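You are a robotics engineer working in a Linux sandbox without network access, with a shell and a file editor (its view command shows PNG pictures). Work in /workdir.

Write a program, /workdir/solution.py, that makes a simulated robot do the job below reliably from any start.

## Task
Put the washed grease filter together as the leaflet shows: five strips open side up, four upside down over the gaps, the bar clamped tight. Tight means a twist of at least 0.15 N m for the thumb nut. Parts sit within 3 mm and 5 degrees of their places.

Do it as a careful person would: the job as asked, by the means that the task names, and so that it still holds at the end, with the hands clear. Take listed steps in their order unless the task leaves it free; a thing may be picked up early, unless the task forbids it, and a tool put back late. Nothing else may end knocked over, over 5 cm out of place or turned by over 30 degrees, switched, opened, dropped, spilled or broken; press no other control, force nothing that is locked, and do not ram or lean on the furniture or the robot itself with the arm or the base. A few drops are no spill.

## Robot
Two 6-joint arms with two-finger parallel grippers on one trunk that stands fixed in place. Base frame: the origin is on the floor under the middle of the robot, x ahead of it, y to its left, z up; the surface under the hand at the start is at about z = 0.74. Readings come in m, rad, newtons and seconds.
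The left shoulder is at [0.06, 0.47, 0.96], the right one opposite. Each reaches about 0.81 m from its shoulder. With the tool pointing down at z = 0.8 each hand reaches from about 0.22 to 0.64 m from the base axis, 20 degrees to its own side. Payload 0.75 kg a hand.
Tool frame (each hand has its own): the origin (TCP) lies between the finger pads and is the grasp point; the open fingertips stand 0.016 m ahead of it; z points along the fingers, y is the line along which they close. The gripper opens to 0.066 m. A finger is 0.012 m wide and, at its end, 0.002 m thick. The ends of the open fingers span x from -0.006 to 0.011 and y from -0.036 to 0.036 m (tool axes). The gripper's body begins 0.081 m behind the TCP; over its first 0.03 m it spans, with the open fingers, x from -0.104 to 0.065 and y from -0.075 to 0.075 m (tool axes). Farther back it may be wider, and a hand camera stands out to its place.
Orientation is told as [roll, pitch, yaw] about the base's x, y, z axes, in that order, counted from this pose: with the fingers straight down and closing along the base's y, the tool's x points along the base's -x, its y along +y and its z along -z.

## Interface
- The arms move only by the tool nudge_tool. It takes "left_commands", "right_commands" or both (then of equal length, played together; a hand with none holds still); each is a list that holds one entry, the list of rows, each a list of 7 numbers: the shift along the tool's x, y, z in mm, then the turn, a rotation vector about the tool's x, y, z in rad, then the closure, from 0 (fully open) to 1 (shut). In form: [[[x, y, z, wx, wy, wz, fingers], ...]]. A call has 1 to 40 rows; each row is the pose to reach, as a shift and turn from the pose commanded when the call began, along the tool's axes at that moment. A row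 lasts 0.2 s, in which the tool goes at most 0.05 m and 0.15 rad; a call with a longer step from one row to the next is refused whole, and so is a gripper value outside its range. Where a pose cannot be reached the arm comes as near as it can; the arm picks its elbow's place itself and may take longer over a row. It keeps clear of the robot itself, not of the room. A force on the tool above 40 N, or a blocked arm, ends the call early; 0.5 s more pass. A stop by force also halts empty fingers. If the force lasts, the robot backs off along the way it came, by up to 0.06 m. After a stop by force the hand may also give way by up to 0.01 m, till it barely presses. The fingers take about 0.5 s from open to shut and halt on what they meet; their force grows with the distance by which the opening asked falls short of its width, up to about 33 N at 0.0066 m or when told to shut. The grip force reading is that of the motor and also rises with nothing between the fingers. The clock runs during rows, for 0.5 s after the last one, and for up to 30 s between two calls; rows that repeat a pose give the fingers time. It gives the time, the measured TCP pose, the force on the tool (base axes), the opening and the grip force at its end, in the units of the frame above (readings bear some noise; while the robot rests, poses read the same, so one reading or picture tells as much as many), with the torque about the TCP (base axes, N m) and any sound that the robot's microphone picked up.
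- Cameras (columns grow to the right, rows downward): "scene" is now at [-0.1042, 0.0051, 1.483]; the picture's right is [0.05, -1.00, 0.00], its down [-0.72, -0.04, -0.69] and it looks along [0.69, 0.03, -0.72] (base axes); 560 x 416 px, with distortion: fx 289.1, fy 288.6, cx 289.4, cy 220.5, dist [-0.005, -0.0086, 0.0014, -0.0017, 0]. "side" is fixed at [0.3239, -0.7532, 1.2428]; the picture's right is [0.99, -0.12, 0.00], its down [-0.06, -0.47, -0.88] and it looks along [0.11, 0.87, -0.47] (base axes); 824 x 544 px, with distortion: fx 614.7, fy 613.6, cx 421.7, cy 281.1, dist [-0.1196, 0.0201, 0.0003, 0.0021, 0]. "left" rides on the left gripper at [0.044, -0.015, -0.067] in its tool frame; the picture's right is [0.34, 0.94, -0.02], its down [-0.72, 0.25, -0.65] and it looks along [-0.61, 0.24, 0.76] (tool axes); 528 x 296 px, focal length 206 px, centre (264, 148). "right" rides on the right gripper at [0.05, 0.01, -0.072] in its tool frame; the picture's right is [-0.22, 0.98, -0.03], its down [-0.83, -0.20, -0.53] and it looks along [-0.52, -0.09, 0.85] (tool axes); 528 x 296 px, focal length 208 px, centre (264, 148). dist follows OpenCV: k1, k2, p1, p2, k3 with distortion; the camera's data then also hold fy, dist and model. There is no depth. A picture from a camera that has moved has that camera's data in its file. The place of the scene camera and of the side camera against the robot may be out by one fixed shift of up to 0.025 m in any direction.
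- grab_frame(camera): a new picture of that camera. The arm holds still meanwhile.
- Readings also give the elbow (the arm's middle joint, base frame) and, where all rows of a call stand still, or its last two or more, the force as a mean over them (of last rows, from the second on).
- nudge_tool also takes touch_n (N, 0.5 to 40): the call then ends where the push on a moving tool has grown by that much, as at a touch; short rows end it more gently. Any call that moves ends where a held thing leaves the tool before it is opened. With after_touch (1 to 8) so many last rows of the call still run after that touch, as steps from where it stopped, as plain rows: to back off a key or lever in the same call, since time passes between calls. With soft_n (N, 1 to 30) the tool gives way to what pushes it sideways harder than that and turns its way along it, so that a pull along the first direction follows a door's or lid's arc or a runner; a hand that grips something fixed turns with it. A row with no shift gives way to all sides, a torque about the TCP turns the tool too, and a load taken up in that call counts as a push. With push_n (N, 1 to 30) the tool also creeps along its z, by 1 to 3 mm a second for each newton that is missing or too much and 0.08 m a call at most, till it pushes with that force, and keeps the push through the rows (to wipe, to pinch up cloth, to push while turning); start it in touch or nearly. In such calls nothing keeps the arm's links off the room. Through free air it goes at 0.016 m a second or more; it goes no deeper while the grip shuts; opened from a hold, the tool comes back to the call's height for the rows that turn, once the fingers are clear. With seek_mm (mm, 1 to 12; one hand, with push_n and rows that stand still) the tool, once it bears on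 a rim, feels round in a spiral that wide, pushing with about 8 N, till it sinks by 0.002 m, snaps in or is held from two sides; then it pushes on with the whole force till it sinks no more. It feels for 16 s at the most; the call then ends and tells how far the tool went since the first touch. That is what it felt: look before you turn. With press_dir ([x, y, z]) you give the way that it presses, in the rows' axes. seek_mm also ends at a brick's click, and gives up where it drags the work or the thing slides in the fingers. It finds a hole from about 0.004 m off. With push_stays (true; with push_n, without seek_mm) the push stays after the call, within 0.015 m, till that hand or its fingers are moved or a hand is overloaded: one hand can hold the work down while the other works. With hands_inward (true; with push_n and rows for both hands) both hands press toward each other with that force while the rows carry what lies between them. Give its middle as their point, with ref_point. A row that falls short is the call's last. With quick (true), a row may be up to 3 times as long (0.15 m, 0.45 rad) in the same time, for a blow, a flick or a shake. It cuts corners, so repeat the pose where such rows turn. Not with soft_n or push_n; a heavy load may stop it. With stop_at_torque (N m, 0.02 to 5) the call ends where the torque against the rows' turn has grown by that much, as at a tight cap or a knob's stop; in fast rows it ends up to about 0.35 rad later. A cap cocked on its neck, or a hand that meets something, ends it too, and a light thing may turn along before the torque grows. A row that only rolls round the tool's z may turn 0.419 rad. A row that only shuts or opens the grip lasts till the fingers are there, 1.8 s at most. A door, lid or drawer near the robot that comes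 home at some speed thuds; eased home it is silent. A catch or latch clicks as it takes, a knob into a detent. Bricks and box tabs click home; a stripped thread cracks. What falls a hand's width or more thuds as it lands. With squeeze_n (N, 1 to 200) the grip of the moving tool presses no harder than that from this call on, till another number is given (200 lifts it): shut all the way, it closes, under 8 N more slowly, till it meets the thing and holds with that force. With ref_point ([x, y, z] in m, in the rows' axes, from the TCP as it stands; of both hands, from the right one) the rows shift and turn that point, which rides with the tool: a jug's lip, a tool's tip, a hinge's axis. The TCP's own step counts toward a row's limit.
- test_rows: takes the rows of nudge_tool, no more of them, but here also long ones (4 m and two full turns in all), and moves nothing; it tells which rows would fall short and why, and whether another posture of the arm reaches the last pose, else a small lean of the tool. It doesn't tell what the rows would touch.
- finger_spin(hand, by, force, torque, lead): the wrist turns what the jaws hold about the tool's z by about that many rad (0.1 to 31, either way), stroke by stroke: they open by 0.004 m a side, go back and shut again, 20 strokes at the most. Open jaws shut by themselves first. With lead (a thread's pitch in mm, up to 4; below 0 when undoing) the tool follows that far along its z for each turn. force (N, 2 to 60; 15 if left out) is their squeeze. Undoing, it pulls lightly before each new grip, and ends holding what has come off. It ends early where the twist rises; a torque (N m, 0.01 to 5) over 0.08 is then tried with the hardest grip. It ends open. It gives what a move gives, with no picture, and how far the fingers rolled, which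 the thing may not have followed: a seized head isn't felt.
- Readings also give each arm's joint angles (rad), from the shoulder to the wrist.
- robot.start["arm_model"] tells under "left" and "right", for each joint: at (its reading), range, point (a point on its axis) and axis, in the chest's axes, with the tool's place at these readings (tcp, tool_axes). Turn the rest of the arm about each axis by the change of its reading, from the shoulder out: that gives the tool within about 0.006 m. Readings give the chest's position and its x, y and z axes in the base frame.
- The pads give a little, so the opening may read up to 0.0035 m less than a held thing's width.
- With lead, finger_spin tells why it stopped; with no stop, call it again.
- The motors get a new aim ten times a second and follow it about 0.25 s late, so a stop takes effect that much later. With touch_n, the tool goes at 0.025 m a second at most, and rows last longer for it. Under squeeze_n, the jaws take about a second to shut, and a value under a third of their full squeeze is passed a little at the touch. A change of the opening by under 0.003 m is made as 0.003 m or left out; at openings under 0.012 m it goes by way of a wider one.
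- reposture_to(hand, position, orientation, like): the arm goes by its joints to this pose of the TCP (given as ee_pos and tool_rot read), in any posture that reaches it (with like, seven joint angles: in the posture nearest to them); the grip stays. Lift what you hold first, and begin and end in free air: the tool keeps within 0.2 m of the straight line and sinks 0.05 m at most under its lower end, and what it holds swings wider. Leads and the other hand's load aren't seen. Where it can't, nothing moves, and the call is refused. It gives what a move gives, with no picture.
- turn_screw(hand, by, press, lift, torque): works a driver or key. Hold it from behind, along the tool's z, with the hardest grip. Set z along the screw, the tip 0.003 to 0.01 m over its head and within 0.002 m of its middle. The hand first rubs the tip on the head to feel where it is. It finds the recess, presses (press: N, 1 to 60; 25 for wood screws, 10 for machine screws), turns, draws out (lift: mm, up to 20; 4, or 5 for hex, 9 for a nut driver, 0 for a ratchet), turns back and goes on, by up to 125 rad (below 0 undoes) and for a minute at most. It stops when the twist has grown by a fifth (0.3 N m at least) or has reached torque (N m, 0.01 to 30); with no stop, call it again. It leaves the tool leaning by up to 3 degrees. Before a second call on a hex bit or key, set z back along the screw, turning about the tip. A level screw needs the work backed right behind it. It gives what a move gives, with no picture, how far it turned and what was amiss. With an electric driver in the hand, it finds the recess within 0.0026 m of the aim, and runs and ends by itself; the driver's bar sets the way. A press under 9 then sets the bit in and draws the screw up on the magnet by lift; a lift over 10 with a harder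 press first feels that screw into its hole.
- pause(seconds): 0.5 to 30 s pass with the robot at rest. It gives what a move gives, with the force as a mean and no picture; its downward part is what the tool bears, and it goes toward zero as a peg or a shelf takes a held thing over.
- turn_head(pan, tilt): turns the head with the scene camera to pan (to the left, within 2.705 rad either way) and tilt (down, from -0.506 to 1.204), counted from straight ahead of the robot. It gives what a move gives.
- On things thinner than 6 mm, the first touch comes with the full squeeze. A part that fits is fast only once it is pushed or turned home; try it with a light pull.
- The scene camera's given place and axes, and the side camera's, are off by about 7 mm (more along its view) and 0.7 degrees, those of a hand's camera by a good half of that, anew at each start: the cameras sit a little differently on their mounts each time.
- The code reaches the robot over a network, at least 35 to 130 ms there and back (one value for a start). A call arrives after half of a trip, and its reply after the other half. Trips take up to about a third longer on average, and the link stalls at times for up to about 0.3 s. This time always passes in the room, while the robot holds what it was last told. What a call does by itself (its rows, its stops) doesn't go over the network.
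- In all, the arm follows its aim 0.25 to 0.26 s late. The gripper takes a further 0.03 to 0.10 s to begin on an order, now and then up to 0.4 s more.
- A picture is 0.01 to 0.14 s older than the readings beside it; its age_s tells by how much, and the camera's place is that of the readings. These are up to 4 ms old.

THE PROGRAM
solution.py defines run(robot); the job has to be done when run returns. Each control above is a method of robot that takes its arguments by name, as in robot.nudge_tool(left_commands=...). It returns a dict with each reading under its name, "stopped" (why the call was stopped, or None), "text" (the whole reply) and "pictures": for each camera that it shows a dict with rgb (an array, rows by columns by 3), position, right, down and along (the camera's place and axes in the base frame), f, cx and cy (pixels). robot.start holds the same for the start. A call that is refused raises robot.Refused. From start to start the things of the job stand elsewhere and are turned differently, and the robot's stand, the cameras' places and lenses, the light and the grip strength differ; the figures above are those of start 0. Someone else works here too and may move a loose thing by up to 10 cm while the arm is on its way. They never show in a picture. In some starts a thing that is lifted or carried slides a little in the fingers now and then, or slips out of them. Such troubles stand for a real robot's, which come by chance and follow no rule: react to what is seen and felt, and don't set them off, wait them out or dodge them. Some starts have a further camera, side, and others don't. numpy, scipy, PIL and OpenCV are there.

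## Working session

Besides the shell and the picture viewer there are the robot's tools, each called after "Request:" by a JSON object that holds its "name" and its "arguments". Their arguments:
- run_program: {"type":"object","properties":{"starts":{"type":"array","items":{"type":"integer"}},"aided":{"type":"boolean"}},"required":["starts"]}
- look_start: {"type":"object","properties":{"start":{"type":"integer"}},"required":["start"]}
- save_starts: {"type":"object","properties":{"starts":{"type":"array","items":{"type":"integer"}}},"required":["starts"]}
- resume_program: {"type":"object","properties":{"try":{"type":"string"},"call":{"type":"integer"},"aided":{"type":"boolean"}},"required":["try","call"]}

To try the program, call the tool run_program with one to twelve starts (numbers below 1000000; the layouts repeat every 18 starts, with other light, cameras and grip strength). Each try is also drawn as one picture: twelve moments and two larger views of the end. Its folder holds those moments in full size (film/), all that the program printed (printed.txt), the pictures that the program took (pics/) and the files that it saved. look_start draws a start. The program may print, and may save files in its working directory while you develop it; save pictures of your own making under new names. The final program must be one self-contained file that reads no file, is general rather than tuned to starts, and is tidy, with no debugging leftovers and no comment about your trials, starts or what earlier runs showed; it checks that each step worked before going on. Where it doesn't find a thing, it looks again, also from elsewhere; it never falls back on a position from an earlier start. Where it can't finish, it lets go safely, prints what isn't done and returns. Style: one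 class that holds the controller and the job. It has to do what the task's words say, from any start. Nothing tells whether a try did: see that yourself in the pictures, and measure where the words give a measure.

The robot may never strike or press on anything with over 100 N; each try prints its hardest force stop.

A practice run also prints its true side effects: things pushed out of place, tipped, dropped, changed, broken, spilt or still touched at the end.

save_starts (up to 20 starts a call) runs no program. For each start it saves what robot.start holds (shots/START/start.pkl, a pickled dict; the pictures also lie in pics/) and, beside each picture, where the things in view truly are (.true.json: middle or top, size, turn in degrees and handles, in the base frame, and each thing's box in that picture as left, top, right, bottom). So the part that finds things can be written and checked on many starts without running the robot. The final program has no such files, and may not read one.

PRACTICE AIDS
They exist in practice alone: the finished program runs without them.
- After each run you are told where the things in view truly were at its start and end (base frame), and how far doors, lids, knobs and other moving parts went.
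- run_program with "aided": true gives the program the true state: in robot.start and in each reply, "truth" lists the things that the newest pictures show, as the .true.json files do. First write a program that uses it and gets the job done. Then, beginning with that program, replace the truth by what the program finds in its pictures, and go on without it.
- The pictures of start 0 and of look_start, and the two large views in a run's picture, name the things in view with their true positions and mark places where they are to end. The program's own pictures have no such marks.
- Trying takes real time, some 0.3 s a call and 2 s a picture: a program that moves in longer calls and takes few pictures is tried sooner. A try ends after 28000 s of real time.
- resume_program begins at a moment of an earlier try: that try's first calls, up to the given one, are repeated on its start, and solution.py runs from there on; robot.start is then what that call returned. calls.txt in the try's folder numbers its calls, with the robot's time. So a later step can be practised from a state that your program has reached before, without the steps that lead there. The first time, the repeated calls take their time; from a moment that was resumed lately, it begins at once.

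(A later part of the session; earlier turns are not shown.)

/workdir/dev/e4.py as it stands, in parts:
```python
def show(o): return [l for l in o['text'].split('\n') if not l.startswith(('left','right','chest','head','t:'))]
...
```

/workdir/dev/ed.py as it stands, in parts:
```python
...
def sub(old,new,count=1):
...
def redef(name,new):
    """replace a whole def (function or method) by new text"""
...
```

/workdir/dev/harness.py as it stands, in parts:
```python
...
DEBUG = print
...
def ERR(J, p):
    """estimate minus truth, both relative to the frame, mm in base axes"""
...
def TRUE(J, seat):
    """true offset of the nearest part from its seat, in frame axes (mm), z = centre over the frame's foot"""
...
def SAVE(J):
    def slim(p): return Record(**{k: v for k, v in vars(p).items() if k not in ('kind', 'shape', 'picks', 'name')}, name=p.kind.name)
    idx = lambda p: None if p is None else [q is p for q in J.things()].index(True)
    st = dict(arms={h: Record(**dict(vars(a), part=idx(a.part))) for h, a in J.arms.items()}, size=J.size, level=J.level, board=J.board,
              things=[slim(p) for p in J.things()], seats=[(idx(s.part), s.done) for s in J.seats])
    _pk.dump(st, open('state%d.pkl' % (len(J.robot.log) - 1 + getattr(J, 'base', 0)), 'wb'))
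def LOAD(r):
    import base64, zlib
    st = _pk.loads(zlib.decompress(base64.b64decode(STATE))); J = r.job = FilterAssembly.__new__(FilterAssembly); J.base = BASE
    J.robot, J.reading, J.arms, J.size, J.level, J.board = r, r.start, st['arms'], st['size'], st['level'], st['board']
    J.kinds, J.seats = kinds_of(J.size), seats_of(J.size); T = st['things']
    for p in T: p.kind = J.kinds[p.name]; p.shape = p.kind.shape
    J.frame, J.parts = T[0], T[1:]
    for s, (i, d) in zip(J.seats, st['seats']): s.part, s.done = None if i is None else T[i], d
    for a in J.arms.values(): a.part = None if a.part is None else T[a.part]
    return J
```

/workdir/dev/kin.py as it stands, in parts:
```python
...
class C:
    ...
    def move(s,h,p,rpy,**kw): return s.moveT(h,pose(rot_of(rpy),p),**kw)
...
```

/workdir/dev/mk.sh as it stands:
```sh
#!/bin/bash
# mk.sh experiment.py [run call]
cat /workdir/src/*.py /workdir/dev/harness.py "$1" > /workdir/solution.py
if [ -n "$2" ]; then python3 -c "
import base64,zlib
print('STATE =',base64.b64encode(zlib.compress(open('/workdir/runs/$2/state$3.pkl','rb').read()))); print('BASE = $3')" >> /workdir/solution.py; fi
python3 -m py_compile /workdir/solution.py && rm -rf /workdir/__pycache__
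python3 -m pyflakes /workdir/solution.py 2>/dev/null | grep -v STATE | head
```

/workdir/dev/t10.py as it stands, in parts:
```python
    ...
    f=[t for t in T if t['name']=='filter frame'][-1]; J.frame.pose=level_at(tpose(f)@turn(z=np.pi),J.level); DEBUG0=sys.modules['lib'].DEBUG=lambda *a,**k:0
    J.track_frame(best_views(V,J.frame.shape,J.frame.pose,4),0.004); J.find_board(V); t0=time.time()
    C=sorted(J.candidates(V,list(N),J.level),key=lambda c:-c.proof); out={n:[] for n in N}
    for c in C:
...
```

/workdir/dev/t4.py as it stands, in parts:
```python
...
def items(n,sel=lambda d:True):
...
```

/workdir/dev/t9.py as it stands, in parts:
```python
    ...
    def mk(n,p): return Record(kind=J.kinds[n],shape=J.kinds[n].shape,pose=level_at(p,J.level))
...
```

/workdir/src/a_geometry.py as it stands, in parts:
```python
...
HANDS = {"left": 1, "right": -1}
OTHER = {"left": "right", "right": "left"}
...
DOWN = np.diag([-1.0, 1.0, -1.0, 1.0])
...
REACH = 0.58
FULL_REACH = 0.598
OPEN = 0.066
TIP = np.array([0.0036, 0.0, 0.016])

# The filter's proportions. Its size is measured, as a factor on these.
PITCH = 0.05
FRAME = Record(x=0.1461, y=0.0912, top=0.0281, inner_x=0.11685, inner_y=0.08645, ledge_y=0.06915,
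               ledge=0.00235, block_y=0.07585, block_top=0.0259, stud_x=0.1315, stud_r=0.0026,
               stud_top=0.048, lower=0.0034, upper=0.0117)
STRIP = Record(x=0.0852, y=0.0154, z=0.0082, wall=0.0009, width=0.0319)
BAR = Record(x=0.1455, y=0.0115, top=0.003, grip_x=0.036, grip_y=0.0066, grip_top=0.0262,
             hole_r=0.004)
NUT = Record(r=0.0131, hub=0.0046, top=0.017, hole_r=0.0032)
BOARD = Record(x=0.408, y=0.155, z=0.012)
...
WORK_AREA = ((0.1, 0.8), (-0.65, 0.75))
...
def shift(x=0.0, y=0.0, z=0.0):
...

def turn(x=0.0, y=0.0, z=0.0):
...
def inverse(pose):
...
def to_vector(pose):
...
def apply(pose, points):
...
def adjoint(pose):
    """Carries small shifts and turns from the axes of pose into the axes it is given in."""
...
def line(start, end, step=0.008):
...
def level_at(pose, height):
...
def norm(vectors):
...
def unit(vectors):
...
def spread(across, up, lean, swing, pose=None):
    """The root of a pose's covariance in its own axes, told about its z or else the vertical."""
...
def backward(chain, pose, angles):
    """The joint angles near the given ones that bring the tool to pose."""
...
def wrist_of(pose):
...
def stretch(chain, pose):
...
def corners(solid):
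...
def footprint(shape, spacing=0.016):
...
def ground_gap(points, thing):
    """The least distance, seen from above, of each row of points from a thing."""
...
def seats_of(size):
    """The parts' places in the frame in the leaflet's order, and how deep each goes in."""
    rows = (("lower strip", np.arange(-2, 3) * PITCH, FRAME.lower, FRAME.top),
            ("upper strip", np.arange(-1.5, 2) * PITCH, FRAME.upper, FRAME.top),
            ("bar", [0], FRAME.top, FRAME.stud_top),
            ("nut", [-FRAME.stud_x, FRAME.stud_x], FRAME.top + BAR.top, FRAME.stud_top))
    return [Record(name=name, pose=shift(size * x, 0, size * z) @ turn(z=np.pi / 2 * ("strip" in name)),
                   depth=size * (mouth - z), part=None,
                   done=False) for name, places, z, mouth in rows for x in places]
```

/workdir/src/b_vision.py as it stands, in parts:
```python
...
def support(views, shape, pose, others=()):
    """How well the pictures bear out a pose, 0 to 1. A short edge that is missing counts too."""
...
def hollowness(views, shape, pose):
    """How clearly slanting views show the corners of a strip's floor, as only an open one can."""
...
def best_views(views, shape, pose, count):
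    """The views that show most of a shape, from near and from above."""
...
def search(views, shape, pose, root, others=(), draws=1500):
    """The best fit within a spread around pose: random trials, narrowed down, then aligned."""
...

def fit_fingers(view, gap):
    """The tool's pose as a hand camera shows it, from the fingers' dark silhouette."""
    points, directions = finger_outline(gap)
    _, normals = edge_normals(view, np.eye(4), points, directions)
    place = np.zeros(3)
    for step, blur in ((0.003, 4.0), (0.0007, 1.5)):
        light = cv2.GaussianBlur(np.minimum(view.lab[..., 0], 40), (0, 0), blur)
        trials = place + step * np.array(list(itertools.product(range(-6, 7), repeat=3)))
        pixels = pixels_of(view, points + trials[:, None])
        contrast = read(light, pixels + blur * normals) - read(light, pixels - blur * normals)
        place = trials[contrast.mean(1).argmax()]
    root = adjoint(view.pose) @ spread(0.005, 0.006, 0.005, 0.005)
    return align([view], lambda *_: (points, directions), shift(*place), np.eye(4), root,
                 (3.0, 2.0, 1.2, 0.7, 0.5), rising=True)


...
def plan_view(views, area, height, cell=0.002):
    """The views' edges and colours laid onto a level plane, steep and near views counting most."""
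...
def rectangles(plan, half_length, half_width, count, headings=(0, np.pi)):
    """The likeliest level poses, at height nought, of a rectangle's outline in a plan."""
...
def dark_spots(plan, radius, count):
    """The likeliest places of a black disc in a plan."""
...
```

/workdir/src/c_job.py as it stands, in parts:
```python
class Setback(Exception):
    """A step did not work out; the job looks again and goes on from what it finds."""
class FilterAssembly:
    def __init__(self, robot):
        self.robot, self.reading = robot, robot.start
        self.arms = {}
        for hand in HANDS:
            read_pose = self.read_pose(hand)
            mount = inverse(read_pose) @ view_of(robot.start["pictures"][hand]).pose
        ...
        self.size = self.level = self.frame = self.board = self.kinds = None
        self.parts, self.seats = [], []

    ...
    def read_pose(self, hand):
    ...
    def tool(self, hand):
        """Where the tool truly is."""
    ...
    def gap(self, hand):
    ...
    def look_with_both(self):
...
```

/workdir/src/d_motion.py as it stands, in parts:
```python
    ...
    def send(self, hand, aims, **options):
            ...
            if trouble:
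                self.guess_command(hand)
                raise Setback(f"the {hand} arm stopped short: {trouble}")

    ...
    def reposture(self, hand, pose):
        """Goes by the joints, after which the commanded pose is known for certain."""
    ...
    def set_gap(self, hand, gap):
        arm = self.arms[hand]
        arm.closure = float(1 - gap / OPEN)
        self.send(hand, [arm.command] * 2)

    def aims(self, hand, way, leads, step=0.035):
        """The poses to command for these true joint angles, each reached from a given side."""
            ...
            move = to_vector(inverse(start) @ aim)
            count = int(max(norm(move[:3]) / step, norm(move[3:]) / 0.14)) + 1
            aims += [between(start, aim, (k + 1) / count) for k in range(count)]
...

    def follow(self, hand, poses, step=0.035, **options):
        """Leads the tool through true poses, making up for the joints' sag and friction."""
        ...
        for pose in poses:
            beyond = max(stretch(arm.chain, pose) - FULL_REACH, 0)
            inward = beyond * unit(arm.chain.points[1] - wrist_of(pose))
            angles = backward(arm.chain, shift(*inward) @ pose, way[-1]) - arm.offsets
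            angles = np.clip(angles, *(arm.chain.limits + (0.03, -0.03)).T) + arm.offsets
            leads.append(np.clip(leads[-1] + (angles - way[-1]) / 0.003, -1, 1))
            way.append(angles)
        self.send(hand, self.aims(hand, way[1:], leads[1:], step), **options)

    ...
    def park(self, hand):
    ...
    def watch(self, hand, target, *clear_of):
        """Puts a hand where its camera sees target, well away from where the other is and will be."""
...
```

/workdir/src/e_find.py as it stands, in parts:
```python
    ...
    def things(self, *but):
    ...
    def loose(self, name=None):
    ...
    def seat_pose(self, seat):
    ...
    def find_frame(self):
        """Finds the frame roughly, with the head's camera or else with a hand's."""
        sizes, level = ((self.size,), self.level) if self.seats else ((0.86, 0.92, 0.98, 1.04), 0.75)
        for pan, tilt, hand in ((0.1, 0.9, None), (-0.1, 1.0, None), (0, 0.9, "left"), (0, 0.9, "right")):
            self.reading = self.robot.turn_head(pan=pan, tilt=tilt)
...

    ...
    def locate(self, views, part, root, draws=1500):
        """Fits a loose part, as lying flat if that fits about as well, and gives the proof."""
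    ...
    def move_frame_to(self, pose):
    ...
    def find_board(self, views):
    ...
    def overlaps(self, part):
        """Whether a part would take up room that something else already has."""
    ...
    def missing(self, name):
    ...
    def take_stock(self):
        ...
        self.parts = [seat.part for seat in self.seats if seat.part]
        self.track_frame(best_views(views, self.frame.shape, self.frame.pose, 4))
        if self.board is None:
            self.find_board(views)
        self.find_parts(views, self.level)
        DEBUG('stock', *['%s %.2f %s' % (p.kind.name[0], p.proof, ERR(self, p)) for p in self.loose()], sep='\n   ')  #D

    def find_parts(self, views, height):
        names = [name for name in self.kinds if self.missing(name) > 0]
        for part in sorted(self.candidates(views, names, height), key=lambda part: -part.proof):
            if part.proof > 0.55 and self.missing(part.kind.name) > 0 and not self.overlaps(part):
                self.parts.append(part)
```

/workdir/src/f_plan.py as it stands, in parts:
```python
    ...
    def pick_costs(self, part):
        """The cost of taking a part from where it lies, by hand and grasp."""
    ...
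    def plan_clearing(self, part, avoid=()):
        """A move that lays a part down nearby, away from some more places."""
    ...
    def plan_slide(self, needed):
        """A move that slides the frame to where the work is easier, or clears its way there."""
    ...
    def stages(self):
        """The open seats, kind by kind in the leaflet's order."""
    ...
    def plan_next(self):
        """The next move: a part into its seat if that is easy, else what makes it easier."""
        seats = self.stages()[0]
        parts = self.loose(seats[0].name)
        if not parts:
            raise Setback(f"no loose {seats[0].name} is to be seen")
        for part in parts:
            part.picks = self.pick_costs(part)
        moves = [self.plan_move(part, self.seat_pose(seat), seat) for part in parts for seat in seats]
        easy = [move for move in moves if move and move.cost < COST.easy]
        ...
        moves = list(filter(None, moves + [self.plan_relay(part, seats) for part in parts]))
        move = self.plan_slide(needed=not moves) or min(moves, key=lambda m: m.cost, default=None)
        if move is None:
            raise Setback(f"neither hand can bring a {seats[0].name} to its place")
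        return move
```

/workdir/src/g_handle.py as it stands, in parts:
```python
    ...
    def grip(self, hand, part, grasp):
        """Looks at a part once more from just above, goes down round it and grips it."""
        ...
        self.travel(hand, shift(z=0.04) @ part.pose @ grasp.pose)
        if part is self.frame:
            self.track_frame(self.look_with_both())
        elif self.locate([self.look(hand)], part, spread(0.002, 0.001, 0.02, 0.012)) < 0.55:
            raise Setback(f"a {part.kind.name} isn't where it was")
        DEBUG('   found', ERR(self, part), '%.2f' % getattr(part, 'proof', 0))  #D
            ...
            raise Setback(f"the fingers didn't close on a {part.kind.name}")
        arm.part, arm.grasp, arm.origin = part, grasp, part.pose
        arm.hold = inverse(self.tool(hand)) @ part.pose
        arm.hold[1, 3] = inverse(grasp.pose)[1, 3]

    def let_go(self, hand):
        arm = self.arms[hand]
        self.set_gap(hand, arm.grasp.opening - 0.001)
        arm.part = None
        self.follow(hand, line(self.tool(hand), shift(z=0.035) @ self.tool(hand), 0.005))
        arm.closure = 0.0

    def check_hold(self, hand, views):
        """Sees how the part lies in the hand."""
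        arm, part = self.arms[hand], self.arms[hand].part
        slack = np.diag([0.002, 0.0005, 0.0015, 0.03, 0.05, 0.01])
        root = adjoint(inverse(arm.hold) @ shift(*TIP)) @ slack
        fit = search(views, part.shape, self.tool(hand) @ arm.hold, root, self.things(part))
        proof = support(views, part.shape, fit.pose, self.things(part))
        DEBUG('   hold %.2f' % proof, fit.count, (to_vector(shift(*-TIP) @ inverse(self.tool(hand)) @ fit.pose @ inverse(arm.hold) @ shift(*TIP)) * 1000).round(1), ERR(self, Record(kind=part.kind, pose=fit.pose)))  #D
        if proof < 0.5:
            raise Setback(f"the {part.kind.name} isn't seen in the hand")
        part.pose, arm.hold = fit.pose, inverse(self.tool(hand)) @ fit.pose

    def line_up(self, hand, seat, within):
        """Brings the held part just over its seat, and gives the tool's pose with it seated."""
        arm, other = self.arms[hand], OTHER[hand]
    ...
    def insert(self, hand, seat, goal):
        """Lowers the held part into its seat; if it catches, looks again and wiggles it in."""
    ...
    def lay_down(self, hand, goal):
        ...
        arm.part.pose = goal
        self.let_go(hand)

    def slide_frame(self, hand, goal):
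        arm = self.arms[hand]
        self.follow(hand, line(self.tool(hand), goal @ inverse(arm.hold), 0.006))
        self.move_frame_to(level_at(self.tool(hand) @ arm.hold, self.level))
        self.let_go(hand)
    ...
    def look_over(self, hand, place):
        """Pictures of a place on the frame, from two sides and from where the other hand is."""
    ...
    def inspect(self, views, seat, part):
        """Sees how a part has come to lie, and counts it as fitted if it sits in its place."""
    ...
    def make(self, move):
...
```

```bash
cd /workdir && export OMP_NUM_THREADS=1
python3 - <<'E'
import sys; sys.path.insert(0,'dev')
from ed import *
sub("lower=0.0034, upper=0.0117)","lower=0.0034, upper=0.0117, bar=0.03, thread=0.0405, tight=0.0345)")
sub("NUT = Record(r=0.0131, hub=0.0046, top=0.017, hole_r=0.0032)","NUT = Record(r=0.0131, hub=0.0046, top=0.017, hole_r=0.0032, lead=0.001)")
sub('("bar", [0], FRAME.top, FRAME.stud_top)','("bar", [0], FRAME.bar, FRAME.stud_top)')
sub('FRAME.top + BAR.top, FRAME.stud_top))','FRAME.thread, FRAME.stud_top))')
sub('''                   depth=size * (mouth - z), part=None,
                   done=False) for name, places, z, mouth in rows for x in places]''','''                   depth=size * (mouth - z), part=None, turned=0.0, twist=0.0)
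            for name, places, z, mouth in rows for x in places]''')
sub("TIP = np.array([0.0036, 0.0, 0.016])\n","""TIP = np.array([0.0036, 0.0, 0.016])

# Twists on a nut in N m: the job asks for 0.15, and the rest allows for the readings' error.
TWIST = Record(felt=0.13, enough=0.2, aim=0.27)
""")
redef('guess_command','''
    def withdraw(self, hand):
        """Goes straight up, and learns the commanded pose anew after a call that ended early."""
        arm = self.arms[hand]
        pose = shift(z=np.clip(1.0 - arm.command[2, 3], 0, 0.05)) @ arm.command
        self.send(hand, line(arm.command, pose), may_stop=True)
        self.reposture(hand, self.within_reach(hand, self.read_pose(hand), REACH))

    def within_reach(self, hand, pose, reach):
        way = self.arms[hand].chain.points[1] - wrist_of(pose)
        return shift(*unit(way) * max(norm(way) - reach, 0)) @ pose
''')
redef('send','''
    def send(self, hand, aims, may_stop=False, **options):
        """Commands these poses, one a row, and tells whether the arm went through them all."""
        arm = self.arms[hand]
        for first in range(0, len(aims), 20):
            rows = [[*(to_vector(inverse(arm.command) @ aim) * np.repeat([1000, 1], 3)).tolist(),
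                     arm.closure] for aim in aims[first:first + 20]]
            self.reading = self.robot.nudge_tool(**{f"{hand}_commands": [rows]}, **options)
            arm.command = aims[first + len(rows) - 1]
            trouble = self.reading["stopped"] or next(
                (why for name, why in self.reading.items() if "out of reach" in name), None)
            if 'sound' in self.reading['text'] or 'heard' in self.reading['text']: DEBUG('   SOUND', [l for l in self.reading['text'].split('\\n') if 'sound' in l or 'heard' in l])  #D
            if trouble:
                arm.command = self.read_pose(hand)
                if may_stop:
                    return False
                raise Setback(f"the {hand} arm stopped short: {trouble}")
        return True
''')
sub('''            beyond = max(stretch(arm.chain, pose) - FULL_REACH, 0)
            inward = beyond * unit(arm.chain.points[1] - wrist_of(pose))
            angles = backward(arm.chain, shift(*inward) @ pose, way[-1]) - arm.offsets
''','''            angles = backward(arm.chain, self.within_reach(hand, pose, FULL_REACH), way[-1]) - arm.offsets
''')
sub("        self.send(hand, self.aims(hand, way[1:], leads[1:], step), **options)","        return self.send(hand, self.aims(hand, way[1:], leads[1:]), **options)")
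sub("def follow(self, hand, poses, step=0.035, **options)","def follow(self, hand, poses, **options)")
sub("def aims(self, hand, way, leads, step=0.035)","def aims(self, hand, way, leads)")
sub("norm(move[:3]) / step,","norm(move[:3]) / 0.035,")
sub("arm.closure = float(1 - gap / OPEN)","arm.closure = float(max(1 - gap / OPEN, 0))")
redef('track_frame','''
    def fit_frame(self, views, doubt):
        """Follows the frame to where the views show it, and gives the proof."""
        frame = self.frame
        fit = search(views, frame.shape, frame.pose, spread(doubt, 0.0005, 0.002, 5 * doubt),
                     self.things(frame))
        was = frame.pose  #D
        self.move_frame_to(level_at(fit.pose, self.level))
        self.note = fit.count, (to_vector(inverse(was) @ fit.pose) * 1000).round(1)[[0, 1, 5]]  #D
        return support(views, frame.shape, fit.pose, self.things(frame))

    def track_frame(self, views, doubt=0.0025):
        proof = self.fit_frame(views, doubt)
        DEBUG('   frame %.2f' % proof, *self.note)  #D
        if proof < 0.45:
            raise Setback("the frame isn't where it was")

    def refind_frame(self, views):
        plan = plan_view(views, WORK_AREA, self.level + self.size * FRAME.top, 0.003)
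        fits = []
        for pose in [self.frame.pose] + rectangles(plan, *self.frame.shape.bounds[1, :2], 6):
            self.move_frame_to(level_at(pose, self.level))
            near = best_views(views, self.frame.shape, self.frame.pose, 4)
            fits.append((self.fit_frame(near, 0.004), self.frame.pose))
        self.move_frame_to(max(fits, key=lambda fit: fit[0])[1])
        DEBUG('   refind', np.round([f[0] for f in fits], 2))  #D
        self.track_frame(best_views(views, self.frame.shape, self.frame.pose, 4))
''')
sub('''        self.track_frame(best_views(views, self.frame.shape, self.frame.pose, 4))
        if self.board is None:
            self.find_board(views)
        self.find_parts(views, self.level)
''','''        self.refind_frame(views)
        if self.board is None:
            self.find_board(views)
        self.review(best_views(views, self.frame.shape, self.frame.pose, 5))
        for lift in (0, 0.014, 0.028):
            self.find_parts(views, lift)
''')
sub('''    def find_parts(self, views, height):
        names = [name for name in self.kinds if self.missing(name) > 0]
        for part in sorted(self.candidates(views, names, height), key=lambda part: -part.proof):
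            if part.proof > 0.55 and self.missing(part.kind.name) > 0 and not self.overlaps(part):
                self.parts.append(part)
''','''    def find_parts(self, views):
        """Looks for the missing parts on the board and, if some aren't clear, on other things."""
        known, found = self.parts, []
        names = [name for name in self.kinds if self.missing(name) > 0]
        for lift in (0, 0.014, 0.028):
            self.parts = list(known)
            found += self.candidates(views, names, lift)
            for part in sorted(found, key=lambda part: -part.proof):
                if part.proof > 0.5 and self.missing(part.kind.name) > 0 and not self.overlaps(part):
                    self.parts.append(part)
            names = [name for name in names if self.missing(name) > 0
                     or any(part.proof < 0.66 for part in self.loose(name))]
''')
sub('''        for lift in (0, 0.014, 0.028):
            self.find_parts(views, lift)
''','''        self.find_parts(views)
''')
redef('candidates','''
    def candidates(self, views, names, lift):
        """Fits of these kinds of part wherever the views suggest one that far over the board."""
        found, proposals = [], {}
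        for name in names:
            kind = self.kinds[name]
            x, y, top = kind.shape.bounds[1].round(4)
            if (x, y) not in proposals:
                plan = plan_view(views, WORK_AREA, self.level + lift + (0.1 if name == "bar" else 0.85) * top)
                proposals[x, y] = (dark_spots(plan, x, 25) if name == "nut"
                                   else rectangles(plan, x, y, 15 if name == "bar" else 70))
            slant = 2.5 if lift else 1
            root = (spread(0.004, 0.005, 0.2, 0.001) if name == "nut"
                    else np.diag([0.012, 0.005, 0.005, 0.08 * slant, 0.005 * slant / x, 0.03]))
            for pose in proposals[x, y]:
                outside = ground_gap(pose[None, :3, 3], self.board)
                height = self.level + lift - BOARD.z * np.clip(0.5 + outside / (2 * x), 0, 1)
                part = Record(kind=kind, shape=kind.shape, pose=shift(z=height) @ pose)
                near = best_views(views, kind.shape, part.pose, 4)
                if outside < 0.15 and len(near) > 1:
                    self.locate(near, part, root, 1500 if lift else 500)
                    part.proof *= self.plausibility(views, part) * (0.95 if lift else 1)
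                    found.append(part)
        return found

    def plausibility(self, views, part):
        """Less than one for a strip seen the wrong way up, or a part where one was sought in vain."""
        factor = 0.88 ** sum(name == part.kind.name and norm((pose - part.pose)[:3, 3]) < 0.008
                             for name, pose in self.phantoms)
        if "strip" in part.kind.name:
            hollow = hollowness(views, part.shape, part.pose)
            factor *= min(0.35 + hollow, 1) if "lower" in part.kind.name else min(1.25 - hollow, 0.9)
        return factor
''')
sub("self.parts, self.seats = [], []","self.parts, self.seats, self.phantoms = [], [], []")
sub('''            raise Setback(f"a {part.kind.name} isn't where it was")''','''            raise Setback(f"a {part.kind.name} isn't where it was")''')
sub('''        sizes, level = ((self.size,), self.level) if self.seats else ((0.86, 0.92, 0.98, 1.04), 0.75)
''','''        sizes, level = (0.86, 0.92, 0.98, 1.04), 0.75
''')
sub('''        if part is self.frame:
            self.track_frame(self.look_with_both())
''','''        self.phantoms.append((part.kind.name, part.pose))
        if all(part is not other for other in self.loose()):
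            self.track_frame(self.look_with_both(), 0.004)
''')
sub('''        arm.part, arm.grasp, arm.origin = part, grasp, part.pose
''','''        self.phantoms.pop()
        arm.part, arm.grasp, arm.origin = part, grasp, part.pose
''')
redef('check_hold','''
    def check_hold(self, hand, views):
        """Sees how the part lies in the hand, also if it has slid there."""
        arm, part = self.arms[hand], self.arms[hand].part
        slack = np.diag([0.002, 0.0005, 0.0015, 0.03, 0.05, 0.01])
        root = adjoint(inverse(arm.hold) @ shift(*TIP)) @ slack
        pose = self.tool(hand) @ arm.hold
        proof, part.pose = best_fit(views, part.shape, [(pose, root), (pose, root * (3, 1, 3, 1, 3, 1))],
                                    self.things(part), 0.03)
        DEBUG('   hold %.2f' % proof, (to_vector(shift(*-TIP) @ inverse(self.tool(hand)) @ part.pose @ inverse(arm.hold) @ shift(*TIP)) * 1000).round(1), ERR(self, part))  #D
        if proof < 0.42:
            raise Setback(f"the {part.kind.name} isn't seen in the hand")
        arm.hold = inverse(self.tool(hand)) @ part.pose
''')
sub('''def fit_fingers(view, gap):''','''def best_fit(views, shape, guesses, others, margin):
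    """The proof and pose of the best of some searches; later ones must be better by a margin."""
    best = (-1.0, None)
    for guess, root in guesses:
        pose = search(views, shape, guess, root, others).pose
        proof = support(views, shape, pose, others)
        if proof > best[0] + margin:
            best = (proof, pose)
    return best


def fit_fingers(view, gap):''')
redef('inspect','''
    def review(self, views):
        """Checks the topmost layer of fitted parts; one that doesn't sit well counts as loose."""
        filled = [seat for seat in self.seats if seat.part and not seat.turned]
        if any(seat.turned for seat in self.seats):
            filled = [seat for seat in filled if seat.name == "nut"]
        for seat in [seat for seat in filled if seat.name == filled[-1].name]:
            part, place = seat.part, self.seat_pose(seat)
            guesses = [(place, np.diag([0.001, 0.002, 0.0005, 0.01, 0.005, 0.02])),
                       (shift(z=0.007) @ place, np.diag([0.003, 0.003, 0.005, 0.06, 0.08, 0.03]))]
            part.proof, part.pose = best_fit(views, part.shape, guesses, self.things(part), 0.07)
            offset = inverse(place) @ part.pose
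            height = apply(offset, corners(part.shape.bounds)[::2])[:, 2].max()
            if part.proof < 0.45:
                seat.part, self.parts = None, self.things(self.frame, part)
            elif height > 0.006 or abs(offset[1, 3]) > (0.002 if seat.name == "upper strip" else 0.004):
                seat.part = None
            DEBUG('   seated' if seat.part else '   UNSEATED', '%.2f' % part.proof, (to_vector(offset) * 1000).round(1), TRUE(self, seat))  #D
''')
sub('''            self.let_go(hand)
            views = self.look_over(hand, move.goal[:3, 3])
            part.pose = self.seat_pose(seat)
            self.track_frame(views)
            self.inspect(views, seat, part)
''','''            seat.part, part.pose = part, self.seat_pose(seat)
            self.let_go(hand)
            views = self.look_over(hand, move.goal[:3, 3])
            self.track_frame(views)
            self.review(views)
''')
sub('''        self.set_gap(hand, arm.grasp.opening - 0.001)
        arm.part = None
''','''        arm.part = None
        self.set_gap(hand, arm.grasp.opening - 0.001)
''')
sub('''        parts = self.loose(seats[0].name)
        if not parts:
            raise Setback(f"no loose {seats[0].name} is to be seen")
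        for part in parts:
            part.picks = self.pick_costs(part)
''','''        strays = [part for part in self.loose()
                  if ground_gap(apply(part.pose, footprint(part.shape)), self.frame) < -0.005]
        parts = strays[:1] or self.loose(seats[0].name)
        if not parts:
            raise Setback(f"no loose {seats[0].name} is to be seen")
        for part in parts:
            part.picks = self.pick_costs(part)
        if parts[0].kind.name != seats[0].name:
            return self.plan_clearing(parts[0])
''')
sub('''        move = self.plan_slide(needed=not moves) or min(moves, key=lambda m: m.cost, default=None)
        if move is None:
            raise Setback(f"neither hand can bring a {seats[0].name} to its place")
        return move
''','''        slide = None if strays else self.plan_slide(needed=not moves)
        return slide or min(moves, key=lambda move: move.cost, default=None)
''')
E
cat > src/h_nuts.py <<'E'

    # ------------------------------------------------------------ the nuts

    def twist(self, hand):
        """The torque against a clockwise turn, with the wrist's own friction in it."""
        return self.reading[f"{hand}_wrist_torque"][2]

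    def stroke(self, hand, seat, press):
        """Grips a nut with the wrist wound back and turns it as far as it goes freely."""
        nut, grasp, side = seat.part, seat.part.kind.grasps[0], HANDS[hand]
        sunk = min(seat.turned / (2 * np.pi) * NUT.lead, FRAME.thread - FRAME.tight)
        nut.pose = shift(z=-self.size * sunk) @ self.seat_pose(seat)
        angles = backward(self.arms[hand].chain, nut.pose @ grasp.pose, self.angles(hand))
        nut.pose = nut.pose @ turn(z=2.75 - side * (angles - self.arms[hand].offsets)[5])
        self.grip(hand, nut, grasp)
        self.arms[hand].part, start = None, self.angles(hand)[5]
        way = [shift(z=-press) @ nut.pose @ turn(z=-angle) @ grasp.pose for angle in np.linspace(0, 5.3, 40)]
        free = self.follow(hand, way, may_stop=True, stop_at_torque=TWIST.felt)
        seat.turned += abs(self.angles(hand)[5] - start)
        return free

    def pull_tight(self, hand, idle):
        """Turns on in small steps, and gives the greatest twist that two readings in a row show."""
        step, twists = shift(*TIP) @ turn(z=0.02) @ shift(*-TIP), [0.0]
        while len(twists) < 20 and min(twists[-2:]) < TWIST.aim:
            self.send(hand, [self.arms[hand].command @ step] * 3)
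            twists.append(self.twist(hand) - idle)
        DEBUG('   twists', np.round(twists, 2), 'idle %.2f' % idle)  #D
        return np.minimum(twists[1:], twists[:-1]).max()

    def screw_on(self, seat):
        """Runs a nut down its stud stroke by stroke, and tightens it."""
        nut, place = seat.part, self.seat_pose(seat)
        hand = min(HANDS, key=lambda hand: stretch(self.arms[hand].chain, place @ DOWN))
        DEBUG('SCREW', hand, 'call', len(self.robot.log)); SAVE(self)  #D
        self.watch(OTHER[hand], self.frame.pose[:3, 3], place)
        idle, twists = [], []
        for _ in range(16):
            if self.stroke(hand, seat, 0.002 + 0.003 * sum(twist > TWIST.felt for twist in twists)):
                idle.append(self.twist(hand))
                self.let_go(hand)
                continue
            twists.append(self.pull_tight(hand, np.median(idle or 0.15)))
            self.set_gap(hand, self.arms[hand].grasp.opening)
            self.withdraw(hand)
            if twists[-1] >= TWIST.aim or sum(twist > TWIST.felt for twist in twists) == 3:
                break
        views = self.look_over(hand, place[:3, 3])
        self.track_frame(views, 0.006)
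        proof, nut.pose = best_fit(views, nut.shape, [(nut.pose, spread(0.0005, 0.003, 0.01, 0.001))],
                                   self.things(nut), 0)
        height = nut.pose[2, 3] - self.level - self.size * FRAME.tight
        DEBUG('   NUT turns %.1f proof %.2f height %.1f' % (seat.turned / 6.283, proof, height * 1000), np.round(idle, 2), np.round(twists, 2), TRUE(self, seat))  #D
        if proof < 0.45 or height > 0.003:
            seat.turned = 0.0
            raise Setback("a nut hasn't run down its stud")
        seat.twist = max(twists, default=0.0)
        if seat.twist < TWIST.enough:
            raise Setback("a nut hasn't come tight")

    # ------------------------------------------------------------ the job

    def assemble(self):
        for _ in range(45):
            slack = [seat for seat in self.seats
                     if seat.name == "nut" and seat.part and seat.twist < TWIST.enough]
            if slack:
                self.screw_on(slack[0])
            elif not self.stages():
                return
            elif move := self.plan_next():
                self.make(move)
            else:
                raise Setback(f"neither hand can bring a {self.stages()[0][0].name} to its place")
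        raise Setback("the parts don't stay in their places")

    def free_hands(self):
        """Lays down what is still held where it came from, and leaves both hands open above it."""
        for hand, arm in self.arms.items():
            if arm.part is self.frame or (arm.part and self.gap(hand) < 0.5 * arm.grasp.width):
                arm.part = None
            if not arm.part:
                self.set_gap(hand, self.gap(hand) + 0.007)
            self.withdraw(hand)
        for hand, arm in self.arms.items():
            if arm.part:
                self.park(OTHER[hand])
                self.lay_down(hand, arm.origin)
            self.set_gap(hand, OPEN)

    def attempt(self, *steps):
        try:
            for step in steps:
                step()
        except (Setback, self.robot.Refused) as setback:
            print(f"Setback: {setback}")
            DEBUG('   at call', len(self.robot.log) - 1); self.seats and SAVE(self)  #D
            return False
        return True

    def run(self):
        for _ in range(MAX_SETBACKS):
            preparing = () if self.seats else (self.get_ready,)
            if self.attempt(self.free_hands, *preparing, self.take_stock, self.assemble):
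                break
        for _ in range(3):
            if self.attempt(self.free_hands, *(functools.partial(self.park, hand) for hand in HANDS)):
                break
        undone = [f"a {seat.name} isn't {'tight' if seat.part else 'in its place'}" for seat in self.seats
                  if not seat.part or (seat.name == "nut" and seat.twist < TWIST.enough)]
        if undone or not self.seats:
            print("Not done:", "; ".join(undone) or "nothing is put together")
        else:
            print("The filter is put together and both nuts are tight.")
E
cat > dev/e2.py <<'E'
MAX_SETBACKS=5
def main(r):
    J=r.job=FilterAssembly(r); J.run(); print('\n'*1+' '*2500)
E
dev/mk.sh dev/e2.py; python3 dev/t9.py 0; sed -i 's/J.candidates(V,list(N),J.level)/J.candidates(V,list(N),0)/; s/J.track_frame(best_views(V,J.frame.shape,J.frame.pose,4),0.004)/J.refind_frame(V)/' dev/t10.py; python3 dev/t10.py 011_start8; sed -i 's/(idx(s.part), s.done)/(idx(s.part), (s.turned, s.twist))/; s/s.part, s.done = None if i is None else T\[i\], d/s.part, (s.turned, s.twist) = None if i is None else T[i], d or (0, 0)/; s/J.base = BASE/J.base = BASE; J.phantoms = []/' dev/harness.py; cat > dev/e3.py <<'E'
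MAX_SETBACKS=3
def main(r):
    J=LOAD(r); J.assemble()
E
dev/mk.sh dev/e3.py 013_start0 378
```

```text
0 [0.46 0.05] 7s lL0.0 lL0.1 lL1.0 lL1.1 (lL4.2) lR1.3 uR0.2 uR1.0 SLIDER[-12   2] uR0.0 uR0.2 bL2.1 nR0.0 nL0.0
011_start8 21s
   l 0.88(3) 0.87(1) 0.84(1) 0.83(1) 0.79(1) F0.57 F0.54 F0.51 F0.49
   u 0.78(1) 0.78(2) 0.77(1) 0.75(1) F0.45
   b 0.73(1)
   n 0.77(1) 0.64(2)
```

Request:
{"name": "resume_program", "arguments": {"try": "013_start0", "call": 378, "aided": true}}

```text
start 0: the program ran to its end; ended at 1562 s after 578 calls; force stops 0; side effects: none; picture: runs/016_start0/film.png
truly, at the start (base frame, m): filter frame middle [0.458, 0.046, 0.774], turned -82.0 degrees; baffle strip middle [0.463, 0.223, 0.76], turned -84.0 degrees; baffle strip middle [0.455, 0.276, 0.76], turned 96.0 degrees; baffle strip middle [0.466, 0.328, 0.76], turned 89.0 degrees; baffle strip middle [0.549, 0.415, 0.76], turned -161.0 degrees; baffle strip middle [0.473, 0.478, 0.757], turned -27.0 degrees; baffle strip middle [0.452, -0.143, 0.76], turned 91.0 degrees; baffle strip middle [0.451, -0.199, 0.76], turned 93.0 degrees; baffle strip middle [0.453, -0.247, 0.76], turned 91.0 degrees; baffle strip middle [0.463, -0.304, 0.76], turned 100.0 degrees; clamp bar middle [0.34, 0.198, 0.764], turned 80.0 degrees; thumb nut middle [0.305, 0.308, 0.76], turned 159.0 degrees; thumb nut middle [0.289, -0.217, 0.76], turned 142.0 degrees; filter parts board middle [0.43, 0.05, 0.746], turned -91.0 degrees; leaflet middle [0.741, 0.104, 0.873], turned -82.0 degrees
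truly, at the end (base frame, m): filter frame middle [0.431, -0.07, 0.774], turned -80.0 degrees; baffle strip middle [0.424, -0.026, 0.762], turned -80.0 degrees; baffle strip middle [0.432, -0.07, 0.762], turned 100.0 degrees; baffle strip middle [0.416, 0.019, 0.762], turned 100.0 degrees; baffle strip middle [0.447, -0.159, 0.762], turned 100.0 degrees; baffle strip middle [0.44, -0.114, 0.762], turned -80.0 degrees; baffle strip middle [0.444, -0.138, 0.77], turned 100.0 degrees; baffle strip middle [0.437, -0.094, 0.77], turned 100.0 degrees; baffle strip middle [0.428, -0.049, 0.77], turned 100.0 degrees; baffle strip middle [0.42, -0.004, 0.77], turned 100.0 degrees; clamp bar middle [0.432, -0.07, 0.791], turned 100.0 degrees; thumb nut middle [0.41, 0.047, 0.791], turned 93.0 degrees; thumb nut middle [0.453, -0.187, 0.791], turned 75.0 degrees; filter parts board middle [0.43, 0.049, 0.746], turned -91.0 degrees; leaflet middle [0.741, 0.104, 0.873], turned -82.0 degrees
r [-0.2 -1.1 -0.1] tilt 0/0 0.71
   settle 2 [-0.1  1.3 -1.6]
   down [-1.1  1.  -2.1]
   gap 22.1 of 23.6 33.1
   frame 0.70 272 [-0.4  0.1  0.6]
   found err [-0.2 -0.1  0.2] tilt 0/0 0.71
   settle 2 [ 0.6 -0.  -0.8]
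   down [-0.1 -0.3 -0.5]
   gap 22.8 of 23.6 33.1
   frame 0.70 274 [-0.5  0.2  2.6]
   found err [ 0.5 -0.2  0.4] tilt 0/0 0.71
   settle 2 [ 1.2  0.2 -1.6]
   down [ 0.3 -0.8  1.1]
   gap 22.1 of 23.6 32.8
   frame 0.72 259 [-1.4 -0.7 -5.2]
   found err [ 0.1 -0.1 -0.4] tilt 0/0 0.71
   settle 2 [-0.5  0.6 -0.8]
   down [-0.1 -0.2  0.7]
   gap 22.5 of 23.6 33.0
   twists [ 0.   -0.02 -0.02  0.02  0.01 -0.02 -0.03 -0.01 -0.05 -0.02  0.04  0.01 -0.04  0.01 -0.03 -0.03 -0.05  0.02 -0.01 -0.01] idle 0.14
   frame 0.69 272 [0.3 0.4 2.4]
   found err [-0.2 -0.1  0.6] tilt 0/0 0.71
   settle 1 [ 0.2 -0.  -1.3]
   down [-1.   0.  -1.3]
   gap 22.8 of 23.6 33.1
   twists [ 0.    0.    0.01 -0.03 -0.03  0.   -0.02 -0.05 -0.05 -0.02 -0.04  0.02 -0.01 -0.02  0.01 -0.01 -0.03  0.02 -0.04  0.  ] idle 0.14
   frame 0.73 270 [0.5 0.6 6.4]
   found err [ 0.  -0.3  0.5] tilt 0/0 0.71
   settle 1 [ 0.7 -0.4 -0. ]
   down [-0.7 -1.  -1.3]
   gap 22.8 of 23.6 32.9
   twists [ 0.   -0.04 -0.04  0.   -0.01 -0.01  0.   -0.02  0.01  0.    0.01  0.   -0.04 -0.02 -0.01  0.02 -0.01  0.    0.    0.01] idle 0.14
   frame 0.67 266 [-0.2  0.6  3.4]
   found err [-0.4  0.7  0.5] tilt 0/0 0.71
   settle 1 [ 0.  -0.4 -1.8]
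   down [-0.3 -0.  -1.3]
   gap 22.3 of 23.6 33.7
   twists [ 0.   -0.02  0.   -0.01 -0.02 -0.03 -0.01 -0.02 -0.03 -0.01  0.   -0.04 -0.01 -0.01  0.   -0.03  0.02  0.   -0.02 -0.05] idle 0.14
   frame 0.70 270 [0.4 0.4 3.9]
   found err [ 0.2 -0.4  0.5] tilt 0/0 0.71
   settle 2 [-0.8 -0.4  0.2]
   down [-1.2 -0.3 -0.7]
   gap 22.5 of 23.6 32.9
   frame 0.70 265 [-1.  -0.3 -1.8]
   found err [ 0.4 -0.4  0.7] tilt 0/0 0.71
   settle 2 [-0.9  0.7 -1.4]
   down [-1.3  0.2 -0.1]
   gap 22.1 of 23.6 32.8
   twists [ 0.   -0.01 -0.01 -0.03  0.    0.    0.01  0.01  0.02  0.01  0.04 -0.02  0.02 -0.04  0.05  0.03  0.06 -0.05  0.03 -0.01] idle 0.13
   frame 0.71 272 [0.2 0.8 6.1]
   found err [-0.3 -0.5  0.6] tilt 0/0 0.71
   settle 1 [-0.5 -0.3 -1.1]
   down [-0.3 -0.4 -2.5]
   gap 22.1 of 23.6 32.9
   twists [0.   0.05 0.31 0.36] idle 0.13
   frame 0.78 357 [ 0.5 -0.3  1.1]
   NUT turns 5.7 proof 0.69 height -0.6 [0.15 0.19 0.13 0.13 0.09] [ 0.   -0.01  0.    0.01  0.    0.    0.    0.03  0.31] TRUE [ 0.4 -0.5 39. ]
calls 579 pics 70 real 1154 cpu 13 robot 1562
```

```bash
cd /workdir && wc -l src/*.py dev/*.py && cat dev/mk.sh dev/e2.py dev/e3.py dev/harness.py
```

```text
   409 src/a_geometry.py
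   356 src/b_vision.py
   141 src/c_job.py
   165 src/d_motion.py
   187 src/e_find.py
   171 src/f_plan.py
   143 src/g_handle.py
   114 src/h_nuts.py
    17 dev/an1.py
    28 dev/base0.py
     9 dev/data.py
    14 dev/e1.py
     3 dev/e2.py
     3 dev/e3.py
    13 dev/e4.py
    20 dev/ed.py
     9 dev/f1.py
    20 dev/f2.py
    18 dev/f3.py
    62 dev/g1.py
    13 dev/g2.py
    66 dev/harness.py
    34 dev/k1.py
    98 dev/kin.py
    94 dev/lib.py
    13 dev/mont.py
    20 dev/t1.py
    17 dev/t10.py
    16 dev/t2.py
    16 dev/t3.py
    34 dev/t4.py
    34 dev/t5.py
    17 dev/t6.py
     9 dev/t7.py
     6 dev/t8.py
    31 dev/t9.py
   165 dev/vis0.py
  2585 total
#!/bin/bash
# mk.sh experiment.py [run call]
cat /workdir/src/*.py /workdir/dev/harness.py "$1" > /workdir/solution.py
if [ -n "$2" ]; then python3 -c "
import base64,zlib
print('STATE =',base64.b64encode(zlib.compress(open('/workdir/runs/$2/state$3.pkl','rb').read()))); print('BASE = $3')" >> /workdir/solution.py; fi
python3 -m py_compile /workdir/solution.py && rm -rf /workdir/__pycache__
python3 -m pyflakes /workdir/solution.py 2>/dev/null | grep -v STATE | head
MAX_SETBACKS=5
def main(r):
    J=r.job=FilterAssembly(r); J.run(); print('\n'*1+' '*2500)
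MAX_SETBACKS=3
def main(r):
    J=LOAD(r); J.assemble()


# ======== dev harness
import pickle as _pk, time as _tm, traceback as _tb
np.set_printoptions(precision=2, suppress=True, linewidth=200)
DEBUG = print
class _Logged:
    def __init__(s, robot):
        s.r = robot; s.start = robot.start; s.Refused = robot.Refused; s.last = robot.start; s.tag = ''
        s.log = [dict(robot.start, tag='start')]; s.truth = robot.start.get('truth'); s.job = None
    def __getattr__(s, name):
        if name == 'tf': raise AttributeError(name)
        def call(**kw):
            o = getattr(s.r, name)(**kw)
            if 't' in o: s.last = o
            if name == 'grab_frame' and o.get('truth') is not None: s.truth = o['truth']
            d = {k: v for k, v in s.last.items() if k not in ('pictures', 'arm_model')}; d.update(o); d.update(tag=s.tag, call=name, kw=kw)
            s.log.append(d); return o
        return call
def run(robot):
    r = _Logged(robot); t0 = _tm.time(); c0 = _tm.process_time()
    try:
        main(r)
    except BaseException:
        print(_tb.format_exc())
    _pk.dump(r.log, open('log.pkl', 'wb'))
    if r.job is not None: _pk.dump((r.job.arms, r.job.size, r.job.frame, r.job.level), open('cal.pkl', 'wb'))
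    print('calls', len(r.log), 'pics', sum(d.get('call') == 'grab_frame' for d in r.log), 'real %.0f cpu %.0f robot %.0f' % (_tm.time() - t0, _tm.process_time() - c0, r.last['t']))
_NAMES = {'lower strip': 'baffle strip', 'upper strip': 'baffle strip', 'bar': 'clamp bar', 'nut': 'thumb nut', 'frame': 'filter frame'}
def ERR(J, p):
    """estimate minus truth, both relative to the frame, mm in base axes"""
    tr = J.robot.truth
    if not tr: return ''
    f = [t for t in tr if t['name'] == 'filter frame']
    if f: J.robot.tf = f[0]
    f = J.robot.tf if hasattr(J.robot, 'tf') else J.robot.start['truth'][0]
    c = apply(p.pose, (0, 0, p.kind.shape.bounds[1, 2] / 2))
    T = [t for t in tr + J.robot.start['truth'] if t['name'] == _NAMES.get(p.kind.name, 'baffle strip' if 'strip' in p.kind.name else 'thumb nut')]
    t = min(T, key=lambda t: norm(c - t['centre']))
    e = c - J.frame.pose[:3, 3] - (t['centre'] - np.r_[f['centre'][:2], f['foot_top_z'][0]])
    return 'err %s tilt %.0f/%d' % ((e * 1000).round(1), np.degrees(np.arccos(min(1, p.pose[2, 2]))), t['tilt'])
def TRUE(J, seat):
    """true offset of the nearest part from its seat, in frame axes (mm), z = centre over the frame's foot"""
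    tr = J.robot.truth
    if not tr or not hasattr(J.robot, 'tf'): return ''
    f = J.robot.tf; F = shift(*f['centre'][:2], f['foot_top_z'][0]) @ turn(z=heading(J.frame.pose))
    T = [t for t in tr if t['name'] == _NAMES[seat.name] and (seat.name != 'upper strip' or t['tilt'] > 90)]
    if not T: return ''
    t = min(T, key=lambda t: norm(apply(inverse(F), t['centre']) - seat.pose[:3, 3]))
    return 'TRUE %s' % ((apply(inverse(F), t['centre']) - seat.pose[:3, 3] * (1, 1, 0)) * 1000).round(1)
def SAVE(J):
    def slim(p): return Record(**{k: v for k, v in vars(p).items() if k not in ('kind', 'shape', 'picks', 'name')}, name=p.kind.name)
    idx = lambda p: None if p is None else [q is p for q in J.things()].index(True)
    st = dict(arms={h: Record(**dict(vars(a), part=idx(a.part))) for h, a in J.arms.items()}, size=J.size, level=J.level, board=J.board,
              things=[slim(p) for p in J.things()], seats=[(idx(s.part), (s.turned, s.twist)) for s in J.seats])
    _pk.dump(st, open('state%d.pkl' % (len(J.robot.log) - 1 + getattr(J, 'base', 0)), 'wb'))
def LOAD(r):
    import base64, zlib
    st = _pk.loads(zlib.decompress(base64.b64decode(STATE))); J = r.job = FilterAssembly.__new__(FilterAssembly); J.base = BASE; J.phantoms = []
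    J.robot, J.reading, J.arms, J.size, J.level, J.board = r, r.start, st['arms'], st['size'], st['level'], st['board']
    J.kinds, J.seats = kinds_of(J.size), seats_of(J.size); T = st['things']
    for p in T: p.kind = J.kinds[p.name]; p.shape = p.kind.shape
    J.frame, J.parts = T[0], T[1:]
    for s, (i, d) in zip(J.seats, st['seats']): s.part, (s.turned, s.twist) = None if i is None else T[i], d or (0, 0)
    for a in J.arms.values(): a.part = None if a.part is None else T[a.part]
    return J
```

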